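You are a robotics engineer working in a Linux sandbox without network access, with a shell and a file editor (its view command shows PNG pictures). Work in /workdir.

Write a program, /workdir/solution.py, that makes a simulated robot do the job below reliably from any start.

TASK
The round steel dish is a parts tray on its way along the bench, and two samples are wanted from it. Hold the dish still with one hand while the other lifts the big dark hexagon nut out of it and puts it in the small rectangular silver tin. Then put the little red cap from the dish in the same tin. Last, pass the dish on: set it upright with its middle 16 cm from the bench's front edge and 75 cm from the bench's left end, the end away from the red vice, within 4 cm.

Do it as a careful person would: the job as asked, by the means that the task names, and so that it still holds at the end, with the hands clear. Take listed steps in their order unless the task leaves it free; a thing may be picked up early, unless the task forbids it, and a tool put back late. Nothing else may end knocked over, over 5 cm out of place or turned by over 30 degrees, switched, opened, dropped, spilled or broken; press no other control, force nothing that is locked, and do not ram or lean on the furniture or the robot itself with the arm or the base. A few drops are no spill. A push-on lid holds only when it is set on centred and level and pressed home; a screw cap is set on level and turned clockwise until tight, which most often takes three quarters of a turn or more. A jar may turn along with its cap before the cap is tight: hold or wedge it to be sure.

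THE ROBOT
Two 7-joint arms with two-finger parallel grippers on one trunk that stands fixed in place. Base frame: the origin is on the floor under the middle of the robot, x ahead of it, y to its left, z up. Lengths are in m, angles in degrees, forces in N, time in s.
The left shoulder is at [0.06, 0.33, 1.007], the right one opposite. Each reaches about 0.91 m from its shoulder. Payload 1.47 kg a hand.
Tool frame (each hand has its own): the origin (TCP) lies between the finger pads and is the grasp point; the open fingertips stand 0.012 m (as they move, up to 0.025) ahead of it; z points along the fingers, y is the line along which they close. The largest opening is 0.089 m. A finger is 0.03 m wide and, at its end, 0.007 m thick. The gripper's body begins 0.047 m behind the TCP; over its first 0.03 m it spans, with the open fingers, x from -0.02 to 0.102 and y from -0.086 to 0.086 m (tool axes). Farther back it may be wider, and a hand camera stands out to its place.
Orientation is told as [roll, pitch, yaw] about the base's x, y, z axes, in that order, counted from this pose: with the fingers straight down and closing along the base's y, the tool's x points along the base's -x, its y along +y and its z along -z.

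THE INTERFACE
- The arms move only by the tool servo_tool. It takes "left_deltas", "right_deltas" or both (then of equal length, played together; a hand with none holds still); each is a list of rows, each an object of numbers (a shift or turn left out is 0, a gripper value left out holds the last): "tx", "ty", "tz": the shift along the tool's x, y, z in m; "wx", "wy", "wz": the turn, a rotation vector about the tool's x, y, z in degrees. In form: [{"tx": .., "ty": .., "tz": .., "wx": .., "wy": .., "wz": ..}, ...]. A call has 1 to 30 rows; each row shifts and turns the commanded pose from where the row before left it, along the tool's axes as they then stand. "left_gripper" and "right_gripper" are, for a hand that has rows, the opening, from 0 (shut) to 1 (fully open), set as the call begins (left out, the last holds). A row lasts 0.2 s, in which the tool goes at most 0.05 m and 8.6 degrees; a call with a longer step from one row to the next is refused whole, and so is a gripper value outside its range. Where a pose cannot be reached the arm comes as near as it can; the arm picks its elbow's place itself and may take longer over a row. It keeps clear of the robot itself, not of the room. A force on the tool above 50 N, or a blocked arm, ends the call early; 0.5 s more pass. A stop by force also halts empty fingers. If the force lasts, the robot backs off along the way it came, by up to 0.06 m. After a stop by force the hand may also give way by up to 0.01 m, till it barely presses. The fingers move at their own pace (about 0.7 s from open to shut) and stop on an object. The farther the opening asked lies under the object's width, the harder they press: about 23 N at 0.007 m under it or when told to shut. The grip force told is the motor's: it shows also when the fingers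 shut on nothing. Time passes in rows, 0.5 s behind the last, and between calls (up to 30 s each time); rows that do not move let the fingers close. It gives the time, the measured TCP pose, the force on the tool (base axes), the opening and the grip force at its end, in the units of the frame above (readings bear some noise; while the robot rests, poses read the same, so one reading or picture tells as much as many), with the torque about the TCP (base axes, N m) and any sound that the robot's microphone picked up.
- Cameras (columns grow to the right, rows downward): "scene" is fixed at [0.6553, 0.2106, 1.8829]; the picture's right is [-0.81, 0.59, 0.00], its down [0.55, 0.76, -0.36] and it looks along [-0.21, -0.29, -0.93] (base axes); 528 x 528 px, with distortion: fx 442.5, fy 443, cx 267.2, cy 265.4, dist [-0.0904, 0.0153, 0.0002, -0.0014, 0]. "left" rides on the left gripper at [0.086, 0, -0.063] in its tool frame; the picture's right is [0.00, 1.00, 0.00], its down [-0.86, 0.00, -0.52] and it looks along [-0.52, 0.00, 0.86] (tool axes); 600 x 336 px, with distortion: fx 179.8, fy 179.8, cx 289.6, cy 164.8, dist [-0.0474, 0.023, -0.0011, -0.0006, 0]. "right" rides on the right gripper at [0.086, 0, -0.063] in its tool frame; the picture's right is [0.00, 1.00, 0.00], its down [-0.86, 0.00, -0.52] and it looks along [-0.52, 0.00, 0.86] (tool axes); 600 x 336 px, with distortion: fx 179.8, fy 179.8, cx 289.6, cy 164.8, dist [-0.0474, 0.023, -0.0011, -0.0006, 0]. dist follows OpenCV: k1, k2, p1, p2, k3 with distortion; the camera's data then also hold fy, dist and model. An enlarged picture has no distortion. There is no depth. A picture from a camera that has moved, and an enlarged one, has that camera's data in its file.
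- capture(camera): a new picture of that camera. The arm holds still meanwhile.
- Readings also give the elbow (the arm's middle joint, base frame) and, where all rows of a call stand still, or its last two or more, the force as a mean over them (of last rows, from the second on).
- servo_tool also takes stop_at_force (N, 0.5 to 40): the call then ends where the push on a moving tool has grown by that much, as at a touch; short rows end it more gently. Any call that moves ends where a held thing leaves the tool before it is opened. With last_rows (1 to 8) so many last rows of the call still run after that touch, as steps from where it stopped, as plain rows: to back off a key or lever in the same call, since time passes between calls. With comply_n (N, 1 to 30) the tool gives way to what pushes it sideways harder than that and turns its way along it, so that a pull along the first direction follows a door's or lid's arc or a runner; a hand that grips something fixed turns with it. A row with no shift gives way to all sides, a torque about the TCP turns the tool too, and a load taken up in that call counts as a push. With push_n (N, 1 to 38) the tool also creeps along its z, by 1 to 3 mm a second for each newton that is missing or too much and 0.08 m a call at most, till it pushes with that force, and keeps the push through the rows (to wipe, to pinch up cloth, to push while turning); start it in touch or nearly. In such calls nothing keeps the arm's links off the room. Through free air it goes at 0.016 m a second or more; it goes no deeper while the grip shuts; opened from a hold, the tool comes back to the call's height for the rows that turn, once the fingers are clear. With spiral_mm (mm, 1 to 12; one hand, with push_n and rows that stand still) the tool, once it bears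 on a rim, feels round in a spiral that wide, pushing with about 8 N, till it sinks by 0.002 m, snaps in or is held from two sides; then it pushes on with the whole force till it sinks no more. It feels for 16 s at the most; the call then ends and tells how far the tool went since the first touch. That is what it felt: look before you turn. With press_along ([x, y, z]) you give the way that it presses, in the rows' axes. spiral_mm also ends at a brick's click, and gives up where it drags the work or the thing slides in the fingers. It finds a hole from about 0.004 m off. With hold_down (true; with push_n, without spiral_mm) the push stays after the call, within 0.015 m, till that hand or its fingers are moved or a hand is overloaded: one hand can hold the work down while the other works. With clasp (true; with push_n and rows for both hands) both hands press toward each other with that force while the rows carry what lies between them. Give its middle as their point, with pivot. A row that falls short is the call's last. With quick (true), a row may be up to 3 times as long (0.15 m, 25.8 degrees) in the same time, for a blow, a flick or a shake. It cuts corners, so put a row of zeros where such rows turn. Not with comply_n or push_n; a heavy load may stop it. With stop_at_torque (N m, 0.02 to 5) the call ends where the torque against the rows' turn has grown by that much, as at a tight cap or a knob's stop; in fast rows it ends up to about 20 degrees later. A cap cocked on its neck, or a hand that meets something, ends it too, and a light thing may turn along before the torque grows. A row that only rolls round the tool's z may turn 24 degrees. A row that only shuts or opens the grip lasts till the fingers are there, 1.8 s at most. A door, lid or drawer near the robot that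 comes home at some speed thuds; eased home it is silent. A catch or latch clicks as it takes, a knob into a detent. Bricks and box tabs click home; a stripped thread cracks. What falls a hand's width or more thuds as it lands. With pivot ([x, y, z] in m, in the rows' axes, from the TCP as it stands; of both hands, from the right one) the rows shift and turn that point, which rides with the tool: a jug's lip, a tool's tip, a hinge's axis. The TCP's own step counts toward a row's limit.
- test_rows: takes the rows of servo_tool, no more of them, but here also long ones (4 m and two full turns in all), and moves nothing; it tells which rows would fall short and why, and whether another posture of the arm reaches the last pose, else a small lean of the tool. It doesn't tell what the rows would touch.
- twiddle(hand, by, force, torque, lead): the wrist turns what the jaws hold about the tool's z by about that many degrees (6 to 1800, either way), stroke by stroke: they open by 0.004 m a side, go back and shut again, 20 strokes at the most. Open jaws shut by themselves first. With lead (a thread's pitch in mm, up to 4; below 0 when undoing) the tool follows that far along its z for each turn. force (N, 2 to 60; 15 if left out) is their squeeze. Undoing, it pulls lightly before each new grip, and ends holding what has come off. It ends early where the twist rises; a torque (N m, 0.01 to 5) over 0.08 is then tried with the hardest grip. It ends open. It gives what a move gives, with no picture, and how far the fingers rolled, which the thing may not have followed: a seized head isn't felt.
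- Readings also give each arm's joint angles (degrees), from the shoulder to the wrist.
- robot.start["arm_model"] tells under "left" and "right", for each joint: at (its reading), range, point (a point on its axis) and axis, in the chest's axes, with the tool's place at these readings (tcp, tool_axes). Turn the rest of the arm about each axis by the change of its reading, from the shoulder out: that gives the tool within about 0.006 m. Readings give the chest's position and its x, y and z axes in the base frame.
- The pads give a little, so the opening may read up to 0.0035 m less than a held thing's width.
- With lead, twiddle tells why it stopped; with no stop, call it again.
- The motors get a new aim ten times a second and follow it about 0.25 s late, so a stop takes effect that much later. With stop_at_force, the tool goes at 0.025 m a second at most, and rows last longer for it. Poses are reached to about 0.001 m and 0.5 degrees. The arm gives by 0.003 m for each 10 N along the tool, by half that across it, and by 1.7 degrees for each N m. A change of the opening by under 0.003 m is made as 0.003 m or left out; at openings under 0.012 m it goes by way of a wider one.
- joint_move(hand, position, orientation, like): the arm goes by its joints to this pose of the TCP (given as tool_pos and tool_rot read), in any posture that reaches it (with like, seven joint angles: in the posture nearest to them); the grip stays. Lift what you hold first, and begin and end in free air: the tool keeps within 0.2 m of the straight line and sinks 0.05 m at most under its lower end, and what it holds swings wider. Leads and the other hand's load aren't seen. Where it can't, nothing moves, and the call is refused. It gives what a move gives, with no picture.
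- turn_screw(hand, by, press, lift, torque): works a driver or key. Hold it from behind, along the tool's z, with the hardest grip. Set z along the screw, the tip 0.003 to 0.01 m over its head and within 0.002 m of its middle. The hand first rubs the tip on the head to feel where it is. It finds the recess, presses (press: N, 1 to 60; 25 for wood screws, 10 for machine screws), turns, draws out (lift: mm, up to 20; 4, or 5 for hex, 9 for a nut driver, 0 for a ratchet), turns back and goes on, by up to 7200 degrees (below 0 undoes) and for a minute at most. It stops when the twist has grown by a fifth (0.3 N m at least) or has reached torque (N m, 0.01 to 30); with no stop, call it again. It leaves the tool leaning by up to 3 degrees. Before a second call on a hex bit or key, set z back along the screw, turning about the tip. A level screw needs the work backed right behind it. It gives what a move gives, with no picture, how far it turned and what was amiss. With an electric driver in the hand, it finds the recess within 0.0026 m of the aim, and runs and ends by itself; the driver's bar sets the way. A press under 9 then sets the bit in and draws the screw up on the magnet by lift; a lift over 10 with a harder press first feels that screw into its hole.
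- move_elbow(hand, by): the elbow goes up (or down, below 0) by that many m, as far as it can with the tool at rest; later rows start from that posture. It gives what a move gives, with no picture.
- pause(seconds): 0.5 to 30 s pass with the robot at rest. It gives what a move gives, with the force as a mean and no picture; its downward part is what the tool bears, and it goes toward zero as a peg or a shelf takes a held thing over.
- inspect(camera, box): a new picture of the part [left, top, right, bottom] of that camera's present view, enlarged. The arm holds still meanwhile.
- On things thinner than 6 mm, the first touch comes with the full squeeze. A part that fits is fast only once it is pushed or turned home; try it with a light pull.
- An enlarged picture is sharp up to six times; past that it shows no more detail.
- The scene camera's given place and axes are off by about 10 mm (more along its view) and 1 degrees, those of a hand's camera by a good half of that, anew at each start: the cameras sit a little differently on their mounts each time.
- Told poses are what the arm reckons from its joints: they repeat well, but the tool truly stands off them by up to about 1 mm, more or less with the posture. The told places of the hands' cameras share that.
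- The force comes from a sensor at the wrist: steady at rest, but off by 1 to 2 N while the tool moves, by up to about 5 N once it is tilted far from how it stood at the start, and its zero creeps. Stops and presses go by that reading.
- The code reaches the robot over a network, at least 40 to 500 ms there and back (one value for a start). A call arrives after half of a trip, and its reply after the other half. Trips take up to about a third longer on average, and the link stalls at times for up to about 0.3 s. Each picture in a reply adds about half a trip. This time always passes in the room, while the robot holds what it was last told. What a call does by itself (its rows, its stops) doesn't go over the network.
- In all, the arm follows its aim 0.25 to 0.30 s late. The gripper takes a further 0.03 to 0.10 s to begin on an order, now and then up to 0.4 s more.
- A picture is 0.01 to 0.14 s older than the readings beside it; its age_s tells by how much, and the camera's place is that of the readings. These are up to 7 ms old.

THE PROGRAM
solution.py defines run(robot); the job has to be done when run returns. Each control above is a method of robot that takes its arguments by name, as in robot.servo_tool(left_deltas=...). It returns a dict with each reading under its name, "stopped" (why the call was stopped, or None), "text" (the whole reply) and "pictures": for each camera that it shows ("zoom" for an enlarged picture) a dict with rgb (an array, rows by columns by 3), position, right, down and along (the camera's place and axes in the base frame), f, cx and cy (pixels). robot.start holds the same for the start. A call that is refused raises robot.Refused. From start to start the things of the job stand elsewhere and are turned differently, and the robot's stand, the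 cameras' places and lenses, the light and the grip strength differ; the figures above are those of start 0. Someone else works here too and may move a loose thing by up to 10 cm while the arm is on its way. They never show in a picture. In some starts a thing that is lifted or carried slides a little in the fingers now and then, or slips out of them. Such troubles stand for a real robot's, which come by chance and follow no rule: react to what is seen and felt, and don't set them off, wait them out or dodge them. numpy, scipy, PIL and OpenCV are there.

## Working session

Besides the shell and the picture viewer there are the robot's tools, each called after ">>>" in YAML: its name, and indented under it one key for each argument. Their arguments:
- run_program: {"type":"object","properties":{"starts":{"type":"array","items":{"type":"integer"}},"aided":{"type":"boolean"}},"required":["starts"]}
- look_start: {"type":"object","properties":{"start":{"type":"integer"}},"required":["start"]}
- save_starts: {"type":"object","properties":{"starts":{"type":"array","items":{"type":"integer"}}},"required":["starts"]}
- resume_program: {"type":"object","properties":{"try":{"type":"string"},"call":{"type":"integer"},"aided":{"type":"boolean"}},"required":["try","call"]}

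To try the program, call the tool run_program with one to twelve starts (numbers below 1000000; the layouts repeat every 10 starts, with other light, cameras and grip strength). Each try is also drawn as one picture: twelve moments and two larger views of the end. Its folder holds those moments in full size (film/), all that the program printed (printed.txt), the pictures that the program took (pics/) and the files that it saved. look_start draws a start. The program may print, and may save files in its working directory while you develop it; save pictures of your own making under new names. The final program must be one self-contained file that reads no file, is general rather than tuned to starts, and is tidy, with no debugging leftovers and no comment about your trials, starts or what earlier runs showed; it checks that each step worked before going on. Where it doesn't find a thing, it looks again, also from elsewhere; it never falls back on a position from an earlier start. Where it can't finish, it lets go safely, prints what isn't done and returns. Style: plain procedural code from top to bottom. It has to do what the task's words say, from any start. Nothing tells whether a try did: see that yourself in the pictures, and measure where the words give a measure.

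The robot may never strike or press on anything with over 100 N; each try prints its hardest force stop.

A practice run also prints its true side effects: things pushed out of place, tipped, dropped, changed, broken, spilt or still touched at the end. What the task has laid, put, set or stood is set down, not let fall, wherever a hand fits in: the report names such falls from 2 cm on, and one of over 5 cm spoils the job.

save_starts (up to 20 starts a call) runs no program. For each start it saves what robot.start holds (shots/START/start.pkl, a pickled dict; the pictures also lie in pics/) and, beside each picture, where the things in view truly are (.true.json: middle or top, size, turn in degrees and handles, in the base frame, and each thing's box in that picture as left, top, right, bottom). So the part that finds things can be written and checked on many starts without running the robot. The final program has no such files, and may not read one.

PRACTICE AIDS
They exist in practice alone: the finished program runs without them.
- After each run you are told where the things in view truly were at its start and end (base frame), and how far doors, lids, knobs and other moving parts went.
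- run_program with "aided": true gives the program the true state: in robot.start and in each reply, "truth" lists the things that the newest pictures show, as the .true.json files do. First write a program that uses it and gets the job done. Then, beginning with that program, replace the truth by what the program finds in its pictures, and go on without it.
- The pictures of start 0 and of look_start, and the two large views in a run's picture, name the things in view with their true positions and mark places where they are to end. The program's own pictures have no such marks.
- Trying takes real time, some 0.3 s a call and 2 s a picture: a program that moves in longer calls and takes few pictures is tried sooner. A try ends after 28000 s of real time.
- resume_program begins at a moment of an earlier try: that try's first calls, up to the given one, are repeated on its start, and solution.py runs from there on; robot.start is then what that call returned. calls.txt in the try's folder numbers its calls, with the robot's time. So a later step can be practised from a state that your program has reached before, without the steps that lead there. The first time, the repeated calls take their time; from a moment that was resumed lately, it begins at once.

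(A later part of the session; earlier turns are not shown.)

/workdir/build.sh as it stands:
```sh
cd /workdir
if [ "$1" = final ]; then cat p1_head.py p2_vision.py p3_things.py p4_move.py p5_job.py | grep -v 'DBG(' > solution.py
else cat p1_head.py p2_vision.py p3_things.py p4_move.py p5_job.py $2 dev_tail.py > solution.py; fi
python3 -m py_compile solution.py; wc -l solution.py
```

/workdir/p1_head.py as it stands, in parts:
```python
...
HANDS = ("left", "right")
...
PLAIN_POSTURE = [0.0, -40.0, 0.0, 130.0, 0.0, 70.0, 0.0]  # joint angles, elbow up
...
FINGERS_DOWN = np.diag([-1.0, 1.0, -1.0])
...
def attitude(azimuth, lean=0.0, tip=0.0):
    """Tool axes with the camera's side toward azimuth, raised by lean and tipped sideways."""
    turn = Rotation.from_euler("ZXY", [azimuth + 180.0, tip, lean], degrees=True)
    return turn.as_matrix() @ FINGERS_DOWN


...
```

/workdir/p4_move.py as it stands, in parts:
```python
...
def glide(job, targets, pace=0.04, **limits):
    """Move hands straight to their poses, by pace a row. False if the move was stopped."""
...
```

```bash
cd /workdir && cat p5_job.py
```

```text
# ---------------------------------------------------------------- looking

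def as_view(job, hand, picture):
    view = dict(picture, mount=job["mounts"][hand])
    view["mask"] = unhidden(view, [balls_of(job, h) for h in HANDS])
    return view


def take_view(job, hand):
    return as_view(job, hand, job["robot"].capture(camera=hand)["pictures"][hand])


def enlarge(job, hand, view, point, radius):
    """A sharper view of the surroundings of a point, if the view has them."""
    u, v = project(view, point + circle(radius)[0])
    rows, columns = view["mask"].shape
    box = [int(np.clip(value, 0, size)) for value, size in
           ((u.min(), columns), (v.min(), rows), (u.max(), columns), (v.max(), rows))]
    if min(box[2] - box[0], box[3] - box[1]) < 20:
        return view
    return as_view(job, hand, job["robot"].inspect(camera=hand, box=box)["pictures"]["zoom"])


def look_at(job, hand, point, distance=0.2, swing=0.0):
    """Bring a hand's camera over a point, turned by about swing, and take a view."""
    target, options = at_height(point, job["bench"] + DISH_HEIGHT), []
    blocker, opening = balls_of(job, other(hand)), job["reading"][hand + "_width"]
    ahead = heading(hand, target)
    for turn, lean, nearer in itertools.product(range(-90, 91, 30), (15, 25, 35, 45),
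                                                np.arange(0.0, 0.5, 0.04)):
        pose = sight_pose(target - toward(ahead) * nearer, distance, ahead + turn, lean)
        cost = (shortfall(spare_reach(hand, pose), 0.01, 0.05)
                + shortfall(hands_gap(hand_balls(pose, opening), blocker), 0.02, 0.05)
                + ((turn - swing) / 120) ** 2 + ((lean - 25) / 50) ** 2 + nearer * 5)
        options.append(dict(cost=cost, pose=pose))
    for option in cheapest_first(options)[:1]:
        travel(job, hand, option["pose"])
    return take_view(job, hand)


def note(job, name, thing):
    """Keep where a thing is now; what lay in a vessel has moved along with it."""
    if name in job:
        shift = thing["foot"] - job[name]["foot"]
        for sample in SAMPLES:
            if sample in job and job[sample]["support"] == name:
                job[sample] = dict(job[sample], foot=job[sample]["foot"] + shift)
    job[name] = thing


def stands_alike(thing, before, tolerance):
    """Whether a thing is still where it was, and turned the same."""
    period = thing["period"]
    turned = wrap((thing["turn"] - before["turn"]) * 360 / period) * period / 360
    return (period == before["period"] and abs(turned) < 7
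            and np.linalg.norm(thing["foot"] - before["foot"]) < tolerance)


def spot(job, hand, view, name, near):
    """Make out a thing near a point in the hand's present view. True if it is there."""
    if name == "nut":
        thing = None
        for roughly in (False, True):
            if roughly:
                guess = recognise(job, [view], name, near, (0.13, 0.13), 0.001, leniency=0.15)
                if guess is None:
                    break
                near = guess["foot"]
            close = enlarge(job, hand, view, near + UP * NUT_HEIGHT, 0.055)
            thing = recognise(job, [close], name, near, (0.04, 0.04), 0.0005)
            if thing:
                break
    else:
        thing = recognise(job, [view], name, near, (0.13, 0.13), 0.001)
    if thing:
        note(job, name, thing)
    return thing is not None


def find(job, hand, name, near=None):
    """Find a thing: first where it is expected, then from several places along the bench."""
    def look_closely(point, swing):
        view = look_at(job, hand, point, swing=swing)
        supports = ["bench"]
        for vessel in VESSELS if name in SAMPLES else ():
            place = job[vessel]["foot"]
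            if apart(place, point) < 0.2 and spot(job, hand, view, vessel, place):
                supports.append(vessel)
        return spot(job, hand, view, name, point) and job[name]["support"] in supports

    if near is not None and any(look_closely(near, swing) for swing in (0.0, 60.0)):
        return
    along = toward(job["inward"] + 90.0)
    stations = [job["edge"] + toward(job["inward"]) * 0.13
                + along * (y * SIDE[hand] - job["edge"] @ along) for y in (-0.12, 0.1, 0.32, 0.55)]
    first = pose_of(job, hand)[0] if near is None else near
    stations.sort(key=lambda station: apart(station, first))
    for swing, station in itertools.product((0.0, -60.0), stations):
        view = look_at(job, hand, station, 0.24, swing)
        guess = recognise(job, [view], name, station, (0.22, 0.25), 0.001, leniency=0.1)
        if guess and look_closely(guess["foot"], swing):
            return
    raise RuntimeError(f"the {name} is nowhere to be seen")


# ---------------------------------------------------------------- the steps

def calibrate(job):
    """Find the bench's height and the hand cameras' true mounts. Gives the overviews taken."""
    views = {hand: [] for hand in HANDS}

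    def take_both(poses):
        if not glide(job, poses):
            raise RuntimeError("a hand was stopped on its way over the bench")
        for hand in HANDS:
            views[hand].append(take_view(job, hand))

    for hand in HANDS:
        set_fingers(job, hand, WALL_OPENING)
    for y in (0.24, 0.34):
        take_both({h: (np.array([0.54, y * SIDE[h], 1.17]), attitude(0.0, 31.0)) for h in HANDS})
    overviews = views["left"] + views["right"]
    job["bench"] = bench_height(list(views.values()))
    border = bench_border(overviews, np.array([0.55, 0.0, job["bench"]]), 0.0, 15.0, 0.3, 0.6)
    if border is None:
        raise RuntimeError("the bench's front edge is not to be seen")
    job["edge"], job["inward"] = border

    patches = {h: job["edge"] + about_z(job["inward"]) @ [0.13, 0.31 * SIDE[h], 0] for h in HANDS}
    for azimuth, lean in ((110.0, 15.0), (20.0, 8.0), (-10.0, 50.0), (-110.0, 15.0)):
        take_both({h: sight_pose(patches[h], 0.25, azimuth * SIDE[h], lean) for h in HANDS})
    heights = []
    for hand in HANDS:
        height = job["bench"]
        for play in (24, 8):
            mount, height, agreeing = fit_mount(views[hand], at_height(patches[hand], height), play)
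            job["mounts"][hand][:] = mount
        DBG('mount', hand, mount, height, agreeing)
        if agreeing < 60:
            raise RuntimeError(f"the {hand} camera's views of the bench don't agree")
        heights.append(height)
    job["bench"] = float(np.mean(heights))
    return overviews


def measure_goal(job, overviews):
    """Measure the bench's front edge and left end, and from them the dish's new place."""
    for y, azimuth in ((0.68, 70.0), (0.74, 95.0), (0.5, 50.0)):
        place = np.array([job["edge"][0] + 0.04, y, job["bench"] + 0.2])
        travel(job, "left", (place, attitude(azimuth, 45.0)))
        view = take_view(job, "left")
        middle = at_height(job["edge"] + toward(job["inward"] + 90.0) * 0.2, job["bench"])
        front = bench_border(overviews + [view], middle, job["inward"], 2.0, 0.08, 0.6)
        if front is None:
            continue
        edge, inward = front
        along = toward(inward + 90.0)
        strip = edge + toward(inward) * 0.06 + along * (y + 0.22 - edge @ along)
        end = bench_border([view], strip, inward - 90.0, 0.0, 0.3, 0.045)
        if end is not None:
            corner = edge + along * ((end[0] - edge) @ along)
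            job.update(edge=edge, inward=inward,
                       goal=corner + toward(inward) * FROM_FRONT_EDGE - along * FROM_LEFT_END)
            DBG('goal', job['goal'])
            return
    raise RuntimeError("the bench's left end is not to be seen")


def survey(job):
    overviews = calibrate(job)
    measure_goal(job, overviews)
    for hand in HANDS:
        park(job, hand)
    middle = np.array([job["edge"][0] + 0.19, 0.0, 0.0])
    for name in ("tin", "dish"):
        guess = recognise(job, overviews, name, middle, (0.2, 0.75), 0.002, leniency=0.1)
        find(job, "right", name, guess and guess["foot"])
    for name in SAMPLES:
        find(job, "right", name, job["dish"]["foot"])


def take_dish(job, grasp):
    """Close the left hand on the dish's wall. False if the dish isn't there any more."""
    if grasp is None:
        raise RuntimeError("the hands can't get at the dish")
    expected = job["dish"]["foot"]
    hover = shifted(grasp["pose"], grasp["back"] * HOVER)
    if hands_gap(hand_balls(hover, WALL_OPENING), balls_of(job, "right")) < 0.1:
        travel(job, "right", shifted(pose_of(job, "right"), np.array([-0.04, -0.14, 0.0])))
    if not (reach(job, "left", hover)
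            and spot(job, "left", take_view(job, "left"), "dish", expected)
            and apart(job["dish"]["foot"], expected) < 0.008):
        return False
    note(job, "dish", dict(job["dish"], foot=expected))
    glide(job, {"left": grasp["pose"]}, pace=0.006, stop_at_force=5.0)
    job["hold"] = grasp
    if short_of(job, "left", grasp["pose"]) < 0.005:
        set_fingers(job, "left", 0.0)
        if is_gripping(job, "left") and job["reading"]["left_width"] < 0.012:
            return True
    release_dish(job)
    return False


def release_dish(job):
    """Let go of the dish, if the left hand is at it, and draw back along its wall."""
    grasp = job.pop("hold", None)
    if grasp:
        set_fingers(job, "left", WALL_OPENING)
        glide(job, {"left": shifted(pose_of(job, "left"), grasp["back"] * HOVER)}, pace=0.012)


def hold_dish_still(job):
    """Have the left hand hold the dish so that the right hand can get at the nut."""
    for _ in range(ATTEMPTS):
        if is_gripping(job, "left"):
            return
        if "hold" not in job and take_dish(job, holding_grasp(job)):
            return
        release_dish(job)
        park(job, "left")
        for name in ("dish",) + SAMPLES:
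            find(job, "right", name, job[name]["foot"])
    raise RuntimeError("the left hand got no hold on the dish")


def close_on(job, name, grasp):
    """Lower the right hand into a grasp and shut it; back out unless it feels the sample."""
    thing, pose = job[name], grasp["pose"]
    if grasp["opening"] < job["reading"]["right_width"] - 0.003:
        set_fingers(job, "right", grasp["opening"])
    glide(job, {"right": shifted(pose, UP * 0.035)}, pace=0.01)
    if not glide(job, {"right": pose}, pace=0.005, stop_at_force=4.0):
        glide(job, {"right": shifted(pose_of(job, "right"), UP * 0.001)})
    if short_of(job, "right", pose) < 0.006:
        set_fingers(job, "right", 0.0)
        if abs(job["reading"]["right_width"] - thing["width"]) < 0.0055:
            job["taken"] = pose_of(job, "right")
            job["carry_z"] = job["taken"][0][2] - thing["foot"][2] + job["bench"] + CARRY_HEIGHT
            return True
        set_fingers(job, "right", grasp["opening"])
    glide(job, {"right": shifted(pose, UP * HOVER)}, pace=0.012)
    return False


def take_sample(job, name):
    """Take a sample with the right hand, after a last look from just above it."""
    for _ in range(ATTEMPTS):
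        grasps = beside(sample_grasps(job, name), balls_of(job, "left"))
        if not grasps:
            if "hold" not in job:
                raise RuntimeError(f"the right hand can't get at the {name}")
            release_dish(job)  # to take hold anew, where it leaves room
            park(job, "left")
            return False
        grasp, expected = grasps[0], job[name]
        DBG('grasp', job, name, grasp)
        if not reach(job, "right", shifted(grasp["pose"], UP * HOVER)):
            break
        set_fingers(job, "right", expected["width"] + TAKE_PLAY)
        seen = spot(job, "right", take_view(job, "right"), name, expected["foot"])
        if not (seen or grasp["hidden"]) or apart(job[name]["foot"], expected["foot"]) > 0.012:
            break
        if stands_alike(job[name], expected, 0.004):
            pose = shifted(grasp["pose"], job[name]["foot"] - expected["foot"])
            if close_on(job, name, dict(grasp, pose=pose)):
                return True
            break
    job["failed"][name].append(grasp["azimuth"])
    return False


def carry(job, pose, pace=0.025):
    """Take the gripped sample to just over rim height above a pose. False if it is lost."""
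    pose = at_height(pose[0], job["carry_z"]), pose[1]
    for station in way_round(job, "right", pose_of(job, "right"), pose):
        if not (is_at(job, "right", station, 0.003) or glide(job, {"right": station}, pace)):
            job["reading"] = job["robot"].pause(seconds=0.5)
        if not is_gripping(job, "right"):
            return False
    settle(job, "right", pose)
    return is_gripping(job, "right")


def lift(job):
    return carry(job, pose_of(job, "right"), pace=0.008)


def release_sample(job):
    """Open the right hand a little and draw it straight up."""
    set_fingers(job, "right", job["reading"]["right_width"] + RELEASE_PLAY)
    glide(job, {"right": shifted(pose_of(job, "right"), UP * HOVER)}, pace=0.012)


def put_back(job):
    """Set the gripped sample down where it was taken."""
    if lift(job) and carry(job, job["taken"]):
        glide(job, {"right": job["taken"]}, pace=0.005, stop_at_force=3.5)
        release_sample(job)


def watch_tin(job):
    """Make out the tin from just above it, turning the laden hand where the fingers hide it."""
    place, axes = pose_of(job, "right")
    lean, views = attitude_angles("right", (place, axes))[1], []
    for swing in (off_heading("right", (place, axes)), 80.0, -80.0, 0.0):
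        if not carry(job, (place, attitude(heading("right", place) + swing, lean))):
            return False
        views.append(take_view(job, "right"))
        tin = recognise(job, views, "tin", job["tin"]["foot"], (0.14, 0.14), 0.001,
                        leniency=0.04 * len(views))
        if tin:
            note(job, "tin", tin)
            return True
    return False


def carry_to_tin(job, name):
    """Lift the gripped sample out and set it down in the tin, as far as that can be done."""
    blocked = []
    for _ in range(ATTEMPTS):
        tin = job["tin"]
        pose = place_in_tin(job, name, blocked)
        if not (pose and lift(job) and carry(job, pose) and watch_tin(job)):
            return
        if not stands_alike(job["tin"], tin, 0.005):
            continue
        if carry(job, pose):
            glide(job, {"right": pose}, pace=0.005, stop_at_force=3.5)
        if not is_gripping(job, "right"):
            return
        if short_of(job, "right", pose) < 0.013:
            release_sample(job)
            return
        blocked.append(pose)


def move_sample(job, name):
    """Bring a sample into the tin, and see it lie there."""
    for _ in range(ATTEMPTS):
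        if job[name]["support"] == "tin":
            return
        if name == "nut" and job[name]["support"] == "dish":
            hold_dish_still(job)
        near = job[name]["foot"]
        if take_sample(job, name):
            carry_to_tin(job, name)
            if is_gripping(job, "right"):  # the tin is gone, or this grip doesn't get into it
                put_back(job)
                find(job, "right", "tin", job["tin"]["foot"])
            else:
                if job["shut"]["right"]:
                    print(f"The {name} slipped out of the fingers; looking for it.")
                place, axes = pose_of(job, "right")
                near = at_height(place + axes[:, 2] * FINGER_TIP, job["bench"] + TIN_FLOOR)
            del job[name]
        find(job, "right", name, near)
    if job[name]["support"] != "tin":
        raise RuntimeError(f"the {name} keeps getting away")


def lower_dish(job):
    """Set the held dish down, at the height at which it was taken."""
    place, axes = pose_of(job, "left")
    down = at_height(place, job["hold"]["pose"][0][2] - 0.0005)
    glide(job, {"left": (down, axes)}, pace=0.003, stop_at_force=6.0)


def pass_dish_on(job):
    """Carry the dish low over the bench to its new place, and see it stand there."""
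    for _ in range(ATTEMPTS):
        find(job, "left", "dish", job["dish"]["foot"])
        if apart(job["dish"]["foot"], job["goal"]) < 0.02:
            return
        if take_dish(job, next(iter(wall_grasps(job, job["goal"])), None)):
            lifted = shifted(pose_of(job, "left"), UP * DISH_LIFT)
            there = shifted(lifted, job["goal"] - job["dish"]["foot"])
            if glide(job, {"left": lifted}, pace=0.004):
                glide(job, {"left": there}, pace=0.015)
            if is_gripping(job, "left"):
                lower_dish(job)
            moved = at_height(pose_of(job, "left")[0] - lifted[0], 0.0)
            note(job, "dish", dict(job["dish"], foot=job["dish"]["foot"] + moved))
            release_dish(job)
    raise RuntimeError("the dish doesn't come to stand at its place")


def let_go(job):
    """Set down what the hands still hold, and take them clear."""
    if "taken" in job and is_gripping(job, "right"):
        put_back(job)
    if "hold" in job and is_gripping(job, "left"):
        lower_dish(job)
    release_dish(job)
    if "bench" in job:
        for hand in ("right", "left"):
            park(job, hand)


def run(robot):
    job = dict(robot=robot, reading=robot.start, shut=dict.fromkeys(HANDS, False),
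               mounts={hand: np.zeros(6) for hand in HANDS}, failed={name: [] for name in SAMPLES})
    to_do = ["the nut into the tin", "the cap into the tin", "the dish to its new place"]
    try:
        survey(job)
        move_sample(job, "nut")
        to_do.pop(0)
        release_dish(job)
        park(job, "left")
        move_sample(job, "cap")
        to_do.pop(0)
        park(job, "right")
        pass_dish_on(job)
        print("Done: the nut and the cap are in the tin, and the dish is passed on.")
    except (RuntimeError, robot.Refused) as trouble:
        print(f"Not done: {', '.join(to_do)} ({trouble}).")
    with contextlib.suppress(robot.Refused):
        let_go(job)
```

```bash
cd /workdir && cat runs/019_start211/calls.txt | cut -c1-260 | head -70
```

```text
1 2.1 s servo_tool
2 4.1 s servo_tool
3 10.5 s servo_tool
4 10.7 s capture
5 11.2 s capture
6 12.9 s servo_tool
7 13.2 s capture
8 13.6 s capture
9 21.3 s servo_tool
10 21.5 s capture
11 21.9 s capture
12 25.5 s servo_tool
13 25.7 s capture
14 26.1 s capture
15 29.2 s servo_tool
16 29.5 s capture
17 29.9 s capture
18 36.2 s servo_tool
19 36.5 s capture
20 36.8 s capture
21 46.4 s servo_tool
22 46.6 s capture
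23 50.2 s servo_tool
24 51.4 s servo_tool
25 52.5 s servo_tool
26 53.4 s servo_tool
27 54.4 s servo_tool
28 55.4 s servo_tool
29 57.2 s servo_tool
30 58.2 s servo_tool
31 59.2 s servo_tool
32 60.3 s servo_tool
33 61.3 s servo_tool
34 61.6 s capture
35 63.1 s servo_tool
36 64.2 s servo_tool
37 65.2 s servo_tool
38 66.2 s servo_tool
39 67.1 s servo_tool
40 67.4 s capture
41 69.0 s servo_tool
42 70.2 s servo_tool
43 71.2 s servo_tool
44 72.2 s servo_tool
45 73.2 s servo_tool
46 73.5 s capture
47 75.7 s servo_tool
48 76.8 s servo_tool
49 77.8 s servo_tool
50 78.8 s servo_tool
51 79.8 s servo_tool
52 80.0 s capture
53 82.3 s servo_tool
54 83.2 s servo_tool
55 84.2 s servo_tool
56 85.2 s servo_tool
57 86.2 s servo_tool
58 86.5 s capture
59 88.6 s servo_tool
60 89.6 s servo_tool
61 90.6 s servo_tool
62 91.7 s servo_tool
63 92.6 s servo_tool
64 92.9 s capture
65 95.2 s servo_tool
66 96.1 s servo_tool
67 97.1 s servo_tool
68 98.1 s servo_tool
69 99.0 s servo_tool
70 99.3 s capture
```

```bash
cd /workdir && cat dev_tail.py && cat p2_vision.py p3_things.py
```

```text
import pickle, time
_P=[];_TR={};_N={'dish':'steel parts dish','nut':'head nut','cap':'dust cap','tin':'small rocker cover'}
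_LOG=open('log.txt','w')
def _p(*a):print(*a,file=_LOG,flush=True)
def _f(v,n=3):return ' '.join(f'{x:.{n}f}' for x in v)
def DBG(k,*a):
    if k=='see':
        n,b,l=a;t=_TR.get(_N[n])
        _p('  see',n,'#%d'%(len(_P)-1),_f(b['foot']),b['turn'],b['period'],b['support'],'%.2f'%b['score'],'ok' if b['score']>b['least']-l else 'NO','err '+_f((b['foot']-t['centre'])[:2]*1000,0)+' tilt %s'%t['tilt'] if t else '')
    elif k=='glide':
        job,T=a;r=job['reading']
        for h,p in T.items():
            e=short_of(job,h,p)
            _p('!' if e>0.004 or r['stopped'] else ' ','glide',h,_f(p[0]),_f(attitude_angles(h,p),0),'e %.1f'%(e*1000),'w',r[h+'_width'],'F',_f(r[h+'_wrist_force'],1),(r['stopped'] or '')[:75],'t',r['time'],'J',_f(r[h+'_joint angles'],0),'|',*[str(k)+':'+str(v) for k,v in r.items() if not k.startswith(('left_','right_','chest','tru','pic','text','time','stopped')) and 'allow' not in k])
    elif k=='mount':_p('mount',a[0],_f(a[1][:3]*1000,1),_f(np.degrees(a[1][3:]),2),'%.4f'%a[2],a[3])
    elif k=='border':_p('border %.2f'%a[0][0],a[0][1:])
    elif k=='grasp':_p('grasp',a[1],_f(attitude_angles('right',a[2]['pose']),0),'cost %.2f gap %.3f'%(a[2]['cost'],hands_gap(a[2]['swept'],balls_of(a[0],'left'))),'left',a[0]['reading']['left_width'],a[0]['reading']['left_wrist_force'])
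    elif k=='place':_p('place',a[0],_f(attitude_angles('right',a[1]['pose']),0),'cost %.2f'%a[1]['cost'])
    else:_p(k,*a)
_as_view=as_view
def as_view(job,hand,picture):
    v=_as_view(job,hand,picture);_P.append(dict(v,cam=hand,tag='',TR=dict(_TR),job={k:x for k,x in job.items() if k not in('robot','reading')}));return v
class _Spy:
    def __init__(s,r):s._r=r
    def __getattr__(s,k):
        f=getattr(s._r,k)
        if k in('start','Refused'):return f
        def g(**a):
            r=f(**a)
            for t in r.get('truth',[]):_TR[t['name']]=t
            return r
        return g
_run=run
def run(robot):
    t=time.process_time()
    try:_run(_Spy(robot))
    finally:
        pickle.dump(_P,open('pics.pkl','wb'));_p('cpu',time.process_time()-t,'pics',len(_P))
# ---------------------------------------------------------------- pictures

def camera_frame(view, mount=None):
    """The camera's place and axes, corrected by the shift and turn of its mount."""
    mount = view["mount"] if mount is None else mount
    axes = np.column_stack([view["right"], view["down"], view["along"]])
    return (np.asarray(view["position"]) + axes @ mount[:3],
            axes @ Rotation.from_rotvec(mount[3:]).as_matrix())


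def project(view, points):
    """The columns and rows at which points show."""
    place, axes = camera_frame(view)
    local = (points - place) @ axes
    depth = np.maximum(local[..., 2], 1e-3)
    x, y = np.clip(local[..., 0] / depth, -4, 4), np.clip(local[..., 1] / depth, -4, 4)
    k1, k2, p1, p2, k3 = view.get("dist", np.zeros(5))
    r2 = x * x + y * y
    radial = 1 + r2 * (k1 + r2 * (k2 + r2 * k3))
    u = x * radial + 2 * p1 * x * y + p2 * (r2 + 2 * x * x)
    v = y * radial + 2 * p2 * x * y + p1 * (r2 + 2 * y * y)
    return view["cx"] + view["f"] * u, view["cy"] + view.get("fy", view["f"]) * v


def unhidden(view, hands):
    """A mask of the pixels that show neither hand nor the picture's border."""
    mask = np.zeros(view["rgb"].shape[:2], np.uint8)
    mask[3:-3, 3:-3] = 1
    place, axes = camera_frame(view)
    ring = toward(np.arange(0.0, 360.0, 30.0))[:, :2]
    for centres, radii in hands:
        for centre, radius in zip(centres, radii + 0.003):
            if (centre - place) @ axes[:, 2] > radius / 2:
                across = np.linalg.svd((centre - place)[None])[2][1:]
                rim = np.column_stack(project(view, centre + 1.1 * radius * ring @ across))
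                cv2.fillConvexPoly(mask, cv2.convexHull(rim.clip(-9000, 9000).astype(np.int32)), 0)
    return mask


def level_grid(middle, half_x, half_y, step, turn=0.0):
    """Points on a level plane; the first index runs along x, the second along y."""
    xs, ys = (step * np.arange(-round(h / step), round(h / step) + 1) for h in (half_x, half_y))
    return middle + xs[:, None, None] * toward(turn) + ys[None, :, None] * toward(turn + 90.0)


def plan_view(view, grid):
    """The picture redrawn on a grid, and which of the grid's points it shows."""
    u, v = (c.astype(np.float32) for c in project(view, grid))
    rgb = np.asarray(view["rgb"], np.float32)
    seen = cv2.remap(view["mask"], u, v, cv2.INTER_NEAREST) > 0
    return cv2.remap(rgb, u, v, cv2.INTER_LINEAR, borderMode=cv2.BORDER_REPLICATE), seen


def blur(image, sigma):
    return cv2.GaussianBlur(image, (0, 0), sigma)


def shade(rgb):
    """Brightness on a log scale, so that contrasts don't depend on the light."""
    return np.log(rgb.mean(axis=-1) + 12.0)


def texture(view, grid):
    """The fine pattern of a surface, without its shading and glare."""
    rgb, seen = plan_view(view, grid)
    fine = blur(shade(rgb), 1.0) - blur(shade(rgb), 3.5)
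    return (fine / np.sqrt(blur(fine * fine, 6.0) + 2e-5) * seen).astype(np.float32), seen


# ---------------------------------------------------------------- the bench

def bench_height(pairs):
    """The height at which the two views of each pair show the same pattern."""
    heights = np.arange(0.70, 1.08, 0.004)
    scores = np.zeros(len(heights))
    for (first, second), (i, z) in itertools.product(pairs, enumerate(heights)):
        middle = (np.asarray(first["position"]) + second["position"]) / 2 + [0.06, 0.0, 0.0]
        grid = level_grid(at_height(middle, z), 0.11, 0.2, 0.002)
        a, b = texture(first, grid)[0], texture(second, grid)[0]
        scores[i] += cv2.matchTemplate(a, b[2:-2], cv2.TM_CCORR_NORMED).max()
    return float(heights[scores.argmax()])


def shared_spots(first, second, grid, play):
    """Pairs of grid points at which two views show the same patch of the bench top."""
    (a, seen_a), (b, seen_b) = texture(first, grid), texture(second, grid)
    half, wide, spots = 16, 16 + play, []
    for i, j in itertools.product(*(range(wide, n - wide, 14) for n in a.shape)):
        patch = np.s_[i - half:i + half + 1, j - half:j + half + 1]
        if not (seen_a[patch].all() and seen_b[patch].all()):
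            continue
        fit = cv2.matchTemplate(b[i - wide:i + wide + 1, j - wide:j + wide + 1], a[patch],
                                cv2.TM_CCOEFF_NORMED)
        r, c = np.unravel_index(fit.argmax(), fit.shape)
        if fit[r, c] < 0.6 or not (3 <= r < 2 * play - 2 and 3 <= c < 2 * play - 2):
            continue
        around = fit[r - 3:r + 4, c - 3:c + 4].copy()
        around[1:-1, 1:-1] = -1
        if around.max() > 0.75 * fit[r, c]:  # a straight edge fits all along itself
            continue
        di, dj = ((f[0] - f[2]) / (2 * (f[0] - 2 * f[1] + f[2]) - 1e-9)
                  for f in (fit[r - 1:r + 2, c], fit[r, c - 1:c + 2]))
        shift = ((r + di - play) * (grid[1, 0] - grid[0, 0])
                 + (c + dj - play) * (grid[0, 1] - grid[0, 0]))
        spots.append([grid[i, j], grid[i, j] + shift])
    return np.array(spots)


def fit_mount(views, middle, play):
    """Fit a camera's mount and the bench's height so that all views agree on the bench top.

    Gives the mount, the height and the number of patches that then agree.
    """
    grid = level_grid(middle, 0.18, 0.25, 0.0015)
    links = []
    for pair in itertools.combinations(views, 2):
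        spots = shared_spots(*pair, grid, play)
        if len(spots) >= 5:
            frames = [camera_frame(view) for view in pair]
            links.append([(pair[k], (spots[:, k] - frames[k][0]) @ frames[k][1]) for k in (0, 1)])
    if not links:
        return views[0]["mount"], middle[2], 0

    def on_bench(view, rays, guess):
        place, axes = camera_frame(view, guess[:6])
        rays = rays @ axes.T
        return place[:2] + rays[:, :2] * (guess[6] - place[2]) / rays[:, 2:]

    def misses(guess):
        return np.vstack([on_bench(*a, guess) - on_bench(*b, guess) for a, b in links])

    def costs(guess, scale):
        return np.r_[misses(guess).ravel() / scale, guess[:6] / 0.02]

    guess = np.r_[views[0]["mount"], middle[2]]
    for scale, loss in ((0.002, "soft_l1"), (0.001, "cauchy")):
        guess = least_squares(costs, guess, args=(scale,), loss=loss, x_scale=0.01).x
    return guess[:6], guess[6], int((np.linalg.norm(misses(guess), axis=1) < 0.0015).sum())


def bench_border(views, middle, inward, swing, depth, length):
    """The straight line where the light bench top ends over the dark floor.

    It is sought within depth of middle, with its inward normal within swing of inward.
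    Gives a point on the line and that normal's azimuth, or None.
    """
    step, band, best = 0.002, 20, (0.0, None, None)
    for turn in inward + np.arange(-swing, swing + 0.1, 0.5):
        grid = level_grid(middle, depth, length, step, turn)
        votes, counts = 0.0, 0.0
        for view in views:
            rgb, seen = plan_view(view, grid)
            light = blur(np.log(rgb[..., 0] + 12.0), 0.8)
            smooth = cv2.blur(light, (1, band))
            sharp = np.roll(light, -1, axis=0) - np.roll(light, 1, axis=0)
            broad = np.roll(smooth, -band // 2 - 1, axis=0) - np.roll(smooth, band // 2, axis=0)
            vote = np.tanh(np.maximum(sharp, 0) / 0.5) * np.clip(broad / 0.6, 0, 1)
            votes, counts = votes + (vote * seen).sum(axis=1), counts + seen.sum(axis=1)
        score = (votes / np.maximum(counts, 0.6 * counts.max() + 1))[band:-band]
        if score.max() > best[0]:
            best = (score.max(), grid[band + score.argmax(), grid.shape[1] // 2], float(turn))
    DBG('border', best)
    return best[1:] if best[0] > 0.2 else None


# ---------------------------------------------------------------- the things

def edge_field(views, grid, faint):
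    """How the edges run on a grid (as doubled angles, nearly unweighted), and where it is seen."""
    field, count = 0.0, 0.0
    for view in views:
        rgb, seen = plan_view(view, grid)
        light = blur(shade(rgb), 0.8)
        gx, gy = np.gradient(light)
        parts = blur(np.dstack([gx * gx - gy * gy, 2 * gx * gy, gx * gx + gy * gy]), 0.7)
        field = field + parts[..., :2] / (parts[..., 2:] + faint ** 2) * seen[..., None]
        count = count + seen[..., None]
    return (field / np.maximum(count, 1)).astype(np.float32), (count > 0).astype(np.float32)


def match_outline(views, middle, spread, step, outline, turns, allowed):
    """Where an outline fits the views best, at middle's height and within spread (x, y).

    Gives the place, the turn and a score from 0 to 1.
    """
    ray = middle - camera_frame(views[0])[0]
    slant = np.clip(ray / ray[2], -1.0, 1.0)
    size = np.linalg.norm(outline[0][:, :2], axis=1) + 1.5 * np.abs(outline[0][:, 2])
    half = int(size.max() / step) + 2
    grid = level_grid(middle, spread[0] + half * step, spread[1] + half * step, step)
    field, seen = edge_field(views, grid, faint=min(20 * step, 0.02))
    places = grid[half:-half, half:-half]
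    possible = allowed(places)
    best = (middle, 0.0, 0.0)
    for turn in turns if possible.any() else ():
        points, normals = (part @ about_z(turn).T for part in outline)
        points = points - points[:, 2:] * slant
        nx, ny = normals[:, 0], normals[:, 1]
        stencil = np.zeros((2 * half + 1, 2 * half + 1, 2), np.float32)
        cells = np.round(points[:, :2] / step).astype(int) + half
        np.add.at(stencil, tuple(cells.T), np.c_[nx * nx - ny * ny, 2 * nx * ny] / len(points))
        share = cv2.matchTemplate(seen, np.linalg.norm(stencil, axis=2), cv2.TM_CCORR)
        score = cv2.matchTemplate(field, stencil, cv2.TM_CCORR) / np.maximum(share, 0.7) * possible
        if score.max() > best[2]:
            best = (places.reshape(-1, 3)[score.argmax()], float(turn), float(score.max()))
    return best


def red_patches(rgb):
    """From 0 to 1, how clearly each pixel is redder than its surroundings."""
    redness = np.maximum(rgb[..., 0] - rgb[..., 1], 0.0) / (rgb[..., 0] + rgb[..., 1] + 120.0)
    around = cv2.medianBlur((redness * 255).astype(np.uint8), 41) / np.float32(255)
    return np.clip((redness - np.minimum(around, 0.12) - 0.04) / 0.05, 0, 1)


def match_red_spot(view, middle, spread, step, allowed):
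    """Where a red spot of the cap's size is, with no red around it: place, turn and score."""
    grid = level_grid(middle, spread[0] + 0.02, spread[1] + 0.02, step)
    radii = np.linalg.norm(level_grid(np.zeros(3), 0.02, 0.02, step), axis=-1)
    disc, ring = radii < 0.0062, (radii > 0.012) & (radii < 0.02)
    stencil = (disc / disc.sum() - 2 * ring / ring.sum()).astype(np.float32)
    rgb, seen = plan_view(view, grid)
    red = (red_patches(rgb) * seen).astype(np.float32)
    score = cv2.filter2D(red, -1, stencil) * allowed(grid)
    best = (score * blur(red, 0.005 / step)).argmax()
    return grid.reshape(-1, 3)[best], 0.0, float(score.flat[best])


def inside(job, vessel, points):
    """Whether points lie, in plan, inside the dish or the tin."""
    offsets = ((points - job[vessel]["foot"]) @ about_z(job[vessel]["turn"]))[..., :2]
    if vessel == "dish":
        return np.linalg.norm(offsets, axis=-1) < DISH_FLOOR_RADIUS + 0.004
    return (np.abs(offsets) < TIN_HALF - 0.004).all(axis=-1)


def can_stand(job, name, support, points):
    """Whether a thing at these points would stand in that vessel, or on the bench's front part."""
    if support in VESSELS:
        return inside(job, support, points)
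    depth = (points - job["edge"]) @ toward(job["inward"])
    in_vessel = np.any([inside(job, v, points) for v in VESSELS if v != name and v in job], axis=0)
    return (depth > 0.006) & (depth < 0.38) & ~in_vessel


def recognise(job, views, name, middle, spread, step, leniency=0.0):
    """The thing as the views show it within spread of middle, or None."""
    sightings, supports = [], list(FLOORS) if name in SAMPLES else ["bench"]
    for stance, support in itertools.product(STANCES[name], supports):
        allowed = functools.partial(can_stand, job, name, support)
        centre = at_height(middle, job["bench"] + FLOORS[support] + stance["level"])
        if name == "cap":
            place, turn, score = match_red_spot(views[0], centre, spread, step, allowed)
        else:
            place, turn, score = match_outline(views, centre, spread, step, stance["outline"],
                                               np.arange(0, stance["period"], 3), allowed)
        sightings.append(dict(stance, foot=place - UP * stance["level"], turn=turn,
                              support=support, margin=score - stance["least"]))
    best = max(sightings, key=lambda sighting: sighting["margin"])
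    # A best fit just where the thing was last seen is telling even if it is half hidden.
    if name in job and apart(best["foot"], job[name]["foot"]) < 0.007:
        leniency = max(leniency, 0.2)
    DBG('see', name, dict(best, score=best['margin'] + best['least']), leniency)
    return best if best["margin"] > -leniency else None


def surface_points(name, thing):
    """Points on the upright faces of a thing, which the hands have to keep clear of."""
    rings = []
    for t in np.linspace(0.0, 1.0, 9):
        if name == "dish":
            radius = DISH_FLOOR_RADIUS + t * (DISH_RADIUS - DISH_FLOOR_RADIUS)
            height = DISH_FLOOR + t * (DISH_HEIGHT - DISH_FLOOR)
            rings += [circle(radius - inset)[0] + UP * height for inset in (0.0, 0.004)]
        elif name == "tin":
            rings += [rounded_box(TIN_HALF - inset, TIN_CORNER - 0.004)[0] + UP * t * TIN_HEIGHT
                      for inset in (0.0, 0.007 - 0.003 * t)]
        else:
            rings.append(thing["outline"][0] + UP * t * max(thing["level"], CAP_HEIGHT))
    return thing["foot"] + np.vstack(rings) @ about_z(thing["turn"]).T


def obstacles(job, leaving_out):
    return cKDTree(np.vstack([surface_points(name, job[name]) for name in STANCES
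                              if name != leaving_out and name in job]))
```

```bash
cd /workdir && cat > x_probe.py <<'EOF'


def run(robot):
    job = dict(robot=robot, reading=robot.start, shut=dict.fromkeys(HANDS, False),
               mounts={hand: np.zeros(6) for hand in HANDS}, bench=0.93)
    def show(tag):
        r = job['reading']
        for h in HANDS:
            print(tag, h, r[h + '_tool_pos'], r[h + '_tool_rot'], r[h + '_joint angles'], r[h + '_elbow'])
    job['reading'] = robot.pause(seconds=0.5)
    print(robot.start['text'][:1500])
    show('start')
    glide(job, {'right': (np.array([0.42, -0.3, 1.13]), attitude(0, 20))})
    print(job['reading']['text'][:1500])
    show('glide')
    rot = Rotation.from_matrix(attitude(0, 20) @ FINGERS_DOWN).as_euler('xyz', degrees=True)
    try:
        job['reading'] = robot.joint_move(hand='right', position=[0.42, -0.3, 1.13], orientation=list(map(float, rot)), like=PLAIN_POSTURE)
        print(job['reading']['text'][:800])
    except robot.Refused as e:
        print('refused', e)
    show('jm')
EOF
cat p1_head.py p2_vision.py p3_things.py p4_move.py p5_job.py x_probe.py | grep -v 'DBG(' > solution.py
```

```text
(no output)
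```

>>> resume_program:
  try: "019_start211"
  call: 23

```text
start 211: the program ran to its end; ended at 56 s after 3 calls; force stops 0; side effects: none; picture: runs/021_start211/film.png
truly, at the start (base frame, m): steel parts dish middle [0.68, -0.1, 0.951], turned -90.0 degrees; head nut middle [0.688, -0.112, 0.954], turned -90.0 degrees; small rocker cover middle [0.609, -0.501, 0.95], turned 114.0 degrees; dust cap middle [0.655, -0.08, 0.951], turned -90.0 degrees; workbench front edge top [0.645, -0.05, 0.93], turned -90.0 degrees
truly, at the end (base frame, m): steel parts dish middle [0.68, -0.1, 0.951], turned -90.0 degrees; head nut middle [0.688, -0.112, 0.954], turned -90.0 degrees; small rocker cover middle [0.609, -0.501, 0.95], turned 114.0 degrees; dust cap middle [0.655, -0.08, 0.951], turned -90.0 degrees; workbench front edge top [0.645, -0.05, 0.93], turned -90.0 degrees; spanner drawer middle [0.671, -0.385, 0.8], slid to 0.0 (shut 0.0, open 0.34)
truly, parts that move: spanner drawer slides from 0 (shut) to 340 (open) mm: 0 at the start, 0 to 0 on the way, 0 at the end; lamp switch turns from -12 (shut) to 12 (open) degrees: 12 at the start, 12 to 12 on the way, 12 at the end
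of: [240.0, -230.0]
chest position: [0.0, -0.0, 1.0071]
chest axes: [[1.0, 0.0, 0.0], [0.0, 1.0, 0.0], [0.0, 0.0, 1.0]]
start left [0.4194, 0.3006, 1.1281] [-0.3, 19.9, 179.7] [41.5, -42.6, -22.7, 129.2, -23.6, 73.1, 25.0] [-0.0491, 0.453, 1.2551]
start right [0.6639, -0.3614, 1.0974] [0.4, 15.0, -70.1] [-11.2, 48.9, 9.2, 22.8, 7.5, 114.5, -111.9] [0.312, -0.3709, 1.1609]
time: 52.7
left_tool_pos: [0.4194, 0.3006, 1.128]
left_tool_rot: [-0.3, 19.9, 179.7]
left_wrist_force: [0.3, 0.5, 0.0]
left_wrist_torque: [-0.07, 0.06, -0.02]
left_width: 0.028
left_gripper_force: 0.0
left_joint angles: [41.5, -42.7, -22.7, 129.2, -23.6, 73.1, 25.0]
left_elbow: [-0.0491, 0.453, 1.2551]
right_tool_pos: [0.6487, -0.3574, 1.1016]
right_tool_rot: [-0.2, 15.2, -77.9]
right_wrist_force: [-0.8, 0.6, -0.8]
right_wrist_torque: [-0.04, -0.12, -0.04]
right_width: 0.0275
right_gripper_force: 0.0
right_joint angles: [-9.1, 61.6, 9.6, -3.0, 7.6, 126.0, -102.1]
right_elbow: [0.3399, -0.366, 1.101]
right hand out of reach, approached as far as the arm can: row 2 (row 2: joint 4 at its end (1 is at the shoulder); short by 0.016 m and 6.0 degrees)
right joints allow a turn about the tool's z of: [270.0, -70.0]
chest position: [0.0, -0.0, 1.0071]
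chest axes: [[1.0, 0.0, 0.0], [0.0, 1.0, 0.0], [0.0, 0.0, 1.0]]
glide left [0.4194, 0.3006, 1.128] [-0.3, 19.9, 179.7] [41.5, -42.7, -22.7, 129.2, -23.6, 73.1, 25.0] [-0.0491, 0.453, 1.2551]
glide right [0.6487, -0.3574, 1.1016] [-0.2, 15.2, -77.9] [-9.1, 61.6, 9.6, -3.0, 7.6, 126.0, -102.1] [0.3399, -0.366, 1.101]
time: 56.3
left_tool_pos: [0.4194, 0.3006, 1.128]
left_tool_rot: [-0.3, 19.8, 179.7]
left_wrist_force: [0.1, 0.6, -0.2]
left_wrist_torque: [-0.08, 0.0, -0.02]
left_width: 0.028
left_gripper_force: 0.1
left_joint angles: [41.5, -42.6, -22.7, 129.2, -23.6, 73.1, 25.0]
left_elbow: [-0.0491, 0.453, 1.2551]
right_tool_pos: [0.4191, -0.3002, 1.1298]
right_tool_rot: [-0.2, 20.2, -179.9]
right_wrist_force: [-0.4, 0.1, 0.2]
right_wrist_torque: [-0.02, -0.05, -0.01]
right_width: 0.0275
right_gripper_force: 0.1
right_joint angles: [0.9, -38.5, 3.3, 130.3, 1.0, 67.9, 3.5]
right_elbow: [-0.081, -0.3291, 1.269]
chest position: [0.0, -0.0, 1.0071]
chest axes: [[1.0, 0.0, 0.0], [0.0, 1.0, 0.0], [0.0, 0.0, 1.0]]
jm left [0.4194, 0.3006, 1.128] [-0.3, 19.8, 179.7] [41.5, -42.6, -22.7, 129.2, -23.6, 73.1, 25.0] [-0.0491, 0.453, 1.2551]
jm right [0.4191, -0.3002, 1.1298] [-0.2, 20.2, -179.9] [0.9, -38.5, 3.3, 130.3, 1.0, 67.9, 3.5] [-0.081, -0.3291, 1.269]
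```

```bash
cd /workdir && cat runs/019_start3154/printed.txt; ls runs/019_start3154/pics | grep png | tr '\n' ' '; sed -n 78,130p runs/019_start3154/calls.txt | tr '\n' ';'; cat montage.py
```

```text
The cap slipped out of the fingers; looking for it.
Not done: the cap into the tin, the dish to its new place (the cap keeps getting away).
000_left.png 000_right.png 000_scene.png 005_left.png 006_right.png 008_left.png 009_right.png 012_left.png 013_right.png 015_left.png 016_right.png 019_left.png 020_right.png 022_left.png 023_right.png 027_left.png 035_right.png 038_right.png 040_right.png 041_zoom.png 042_right.png 047_left.png 055_right.png 056_zoom.png 066_right.png 073_right.png 074_zoom.png 083_right.png 093_right.png 097_right.png 106_right.png 110_right.png 118_right.png 123_right.png 132_right.png 137_right.png 145_right.png 149_right.png 156_right.png 160_right.png 167_right.png 171_right.png 178_right.png 182_right.png 190_right.png 194_right.png 201_right.png 78 147.9 s capture;79 149.3 s servo_tool;80 151.3 s servo_tool;81 152.4 s servo_tool;82 154.0 s servo_tool;83 155.1 s servo_tool;84 158.0 s servo_tool;85 158.1 s capture;86 161.9 s servo_tool;87 163.0 s servo_tool;88 164.4 s servo_tool;89 164.6 s capture;90 165.9 s servo_tool;91 168.4 s servo_tool;92 169.5 s servo_tool;93 171.2 s servo_tool;94 172.2 s servo_tool;95 175.1 s servo_tool;96 175.2 s capture;97 180.9 s servo_tool;98 181.9 s servo_tool;99 183.4 s servo_tool;100 183.5 s capture;101 185.3 s servo_tool;102 186.5 s servo_tool;103 189.1 s servo_tool;104 190.2 s servo_tool;105 191.8 s servo_tool;106 192.9 s servo_tool;107 197.8 s servo_tool;108 198.0 s capture;109 201.7 s servo_tool;110 202.7 s servo_tool;111 204.4 s servo_tool;112 204.5 s capture;113 205.9 s servo_tool;114 207.9 s servo_tool;115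 209.0 s servo_tool;116 210.5 s servo_tool;117 211.5 s servo_tool;118 214.4 s servo_tool;119 214.5 s capture;120 220.1 s servo_tool;121 221.2 s servo_tool;122 222.7 s servo_tool;123 222.8 s capture;124 224.2 s servo_tool;125 225.7 s servo_tool;126 226.7 s servo_tool;127 228.2 s servo_tool;128 233.1 s servo_tool;129 233.2 s capture;130 235.7 s servo_tool;import sys,cv2,numpy as np
def montage(files,out,cols,scale=1.0,label=True):
    ims=[cv2.imread(f) if isinstance(f,str) else f for f in files]
    ims=[cv2.resize(i,None,fx=scale,fy=scale,interpolation=cv2.INTER_AREA if scale<1 else cv2.INTER_CUBIC) for i in ims]
    h=max(i.shape[0] for i in ims);w=max(i.shape[1] for i in ims)
    rows=(len(ims)+cols-1)//cols
    M=np.zeros((rows*h,cols*w,3),np.uint8)
    for k,i in enumerate(ims):
        i=i.copy()
        if label and isinstance(files[k],str): cv2.putText(i,files[k][-34:],(3,12),0,0.4,(0,255,255),1)
        M[k//cols*h:k//cols*h+i.shape[0],k%cols*w:k%cols*w+i.shape[1]]=i
    cv2.imwrite(out,M)
if __name__=='__main__':
    montage(sys.argv[4:],sys.argv[1],int(sys.argv[2]),float(sys.argv[3]))
```

```bash
cd /workdir && P=runs/019_start3154/pics; python3 montage.py my/a.png 3 1.0 $P/083_right.png $P/093_right.png $P/097_right.png $P/106_right.png $P/110_right.png $P/118_right.png $P/123_right.png $P/137_right.png $P/149_right.png $P/160_right.png $P/171_right.png $P/182_right.png
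```

```text
(no output)
```

View /workdir/my/a.png

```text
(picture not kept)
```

```bash
cd /workdir && bash build.sh
```

```text
1191 solution.py
```

>>> resume_program:
  try: "019_start3154"
  call: 96
  aided: true

```text
start 3154: the program ran to its end; ended at 448 s after 151 calls; force stops 0; side effects: none; picture: runs/022_start3154/film.png
truly, at the start (base frame, m): steel parts dish middle [0.68, -0.05, 0.951], turned -90.0 degrees; head nut middle [0.688, -0.062, 0.954], turned -90.0 degrees; small rocker cover middle [0.73, -0.514, 0.95], turned 25.0 degrees; dust cap middle [0.655, -0.03, 0.951], turned -90.0 degrees; workbench front edge top [0.645, 0.0, 0.93], turned -90.0 degrees
truly, at the end (base frame, m): steel parts dish middle [0.681, 0.188, 0.951], turned -92.0 degrees; head nut middle [0.738, -0.527, 0.944], turned -116.0 degrees; small rocker cover middle [0.729, -0.512, 0.95], turned 25.0 degrees; dust cap middle [0.719, -0.487, 0.941], turned -59.0 degrees; workbench front edge top [0.645, 0.0, 0.93], turned -90.0 degrees; spanner drawer middle [0.672, -0.335, 0.8], slid to 0.0 (shut 0.0, open 0.34); wire brush middle [0.821, 0.29, 0.948], turned -87.0 degrees
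truly, parts that move: spanner drawer slides from 0 (shut) to 340 (open) mm: 0 at the start, 0 to 0 on the way, 0 at the end; lamp switch turns from -12 (shut) to 12 (open) degrees: 12 at the start, 12 to 12 on the way, 12 at the end; socket drawer slides from 0 (shut) to 340 (open) mm: 0 at the start, 0 to 0 on the way, 0 at the end; gauge plunger slides from 0 (shut) to 10 (open) mm: 2 at the start, 2 to 2 on the way, 2 at the end
Done: the nut and the cap are in the tin, and the dish is passed on.
```

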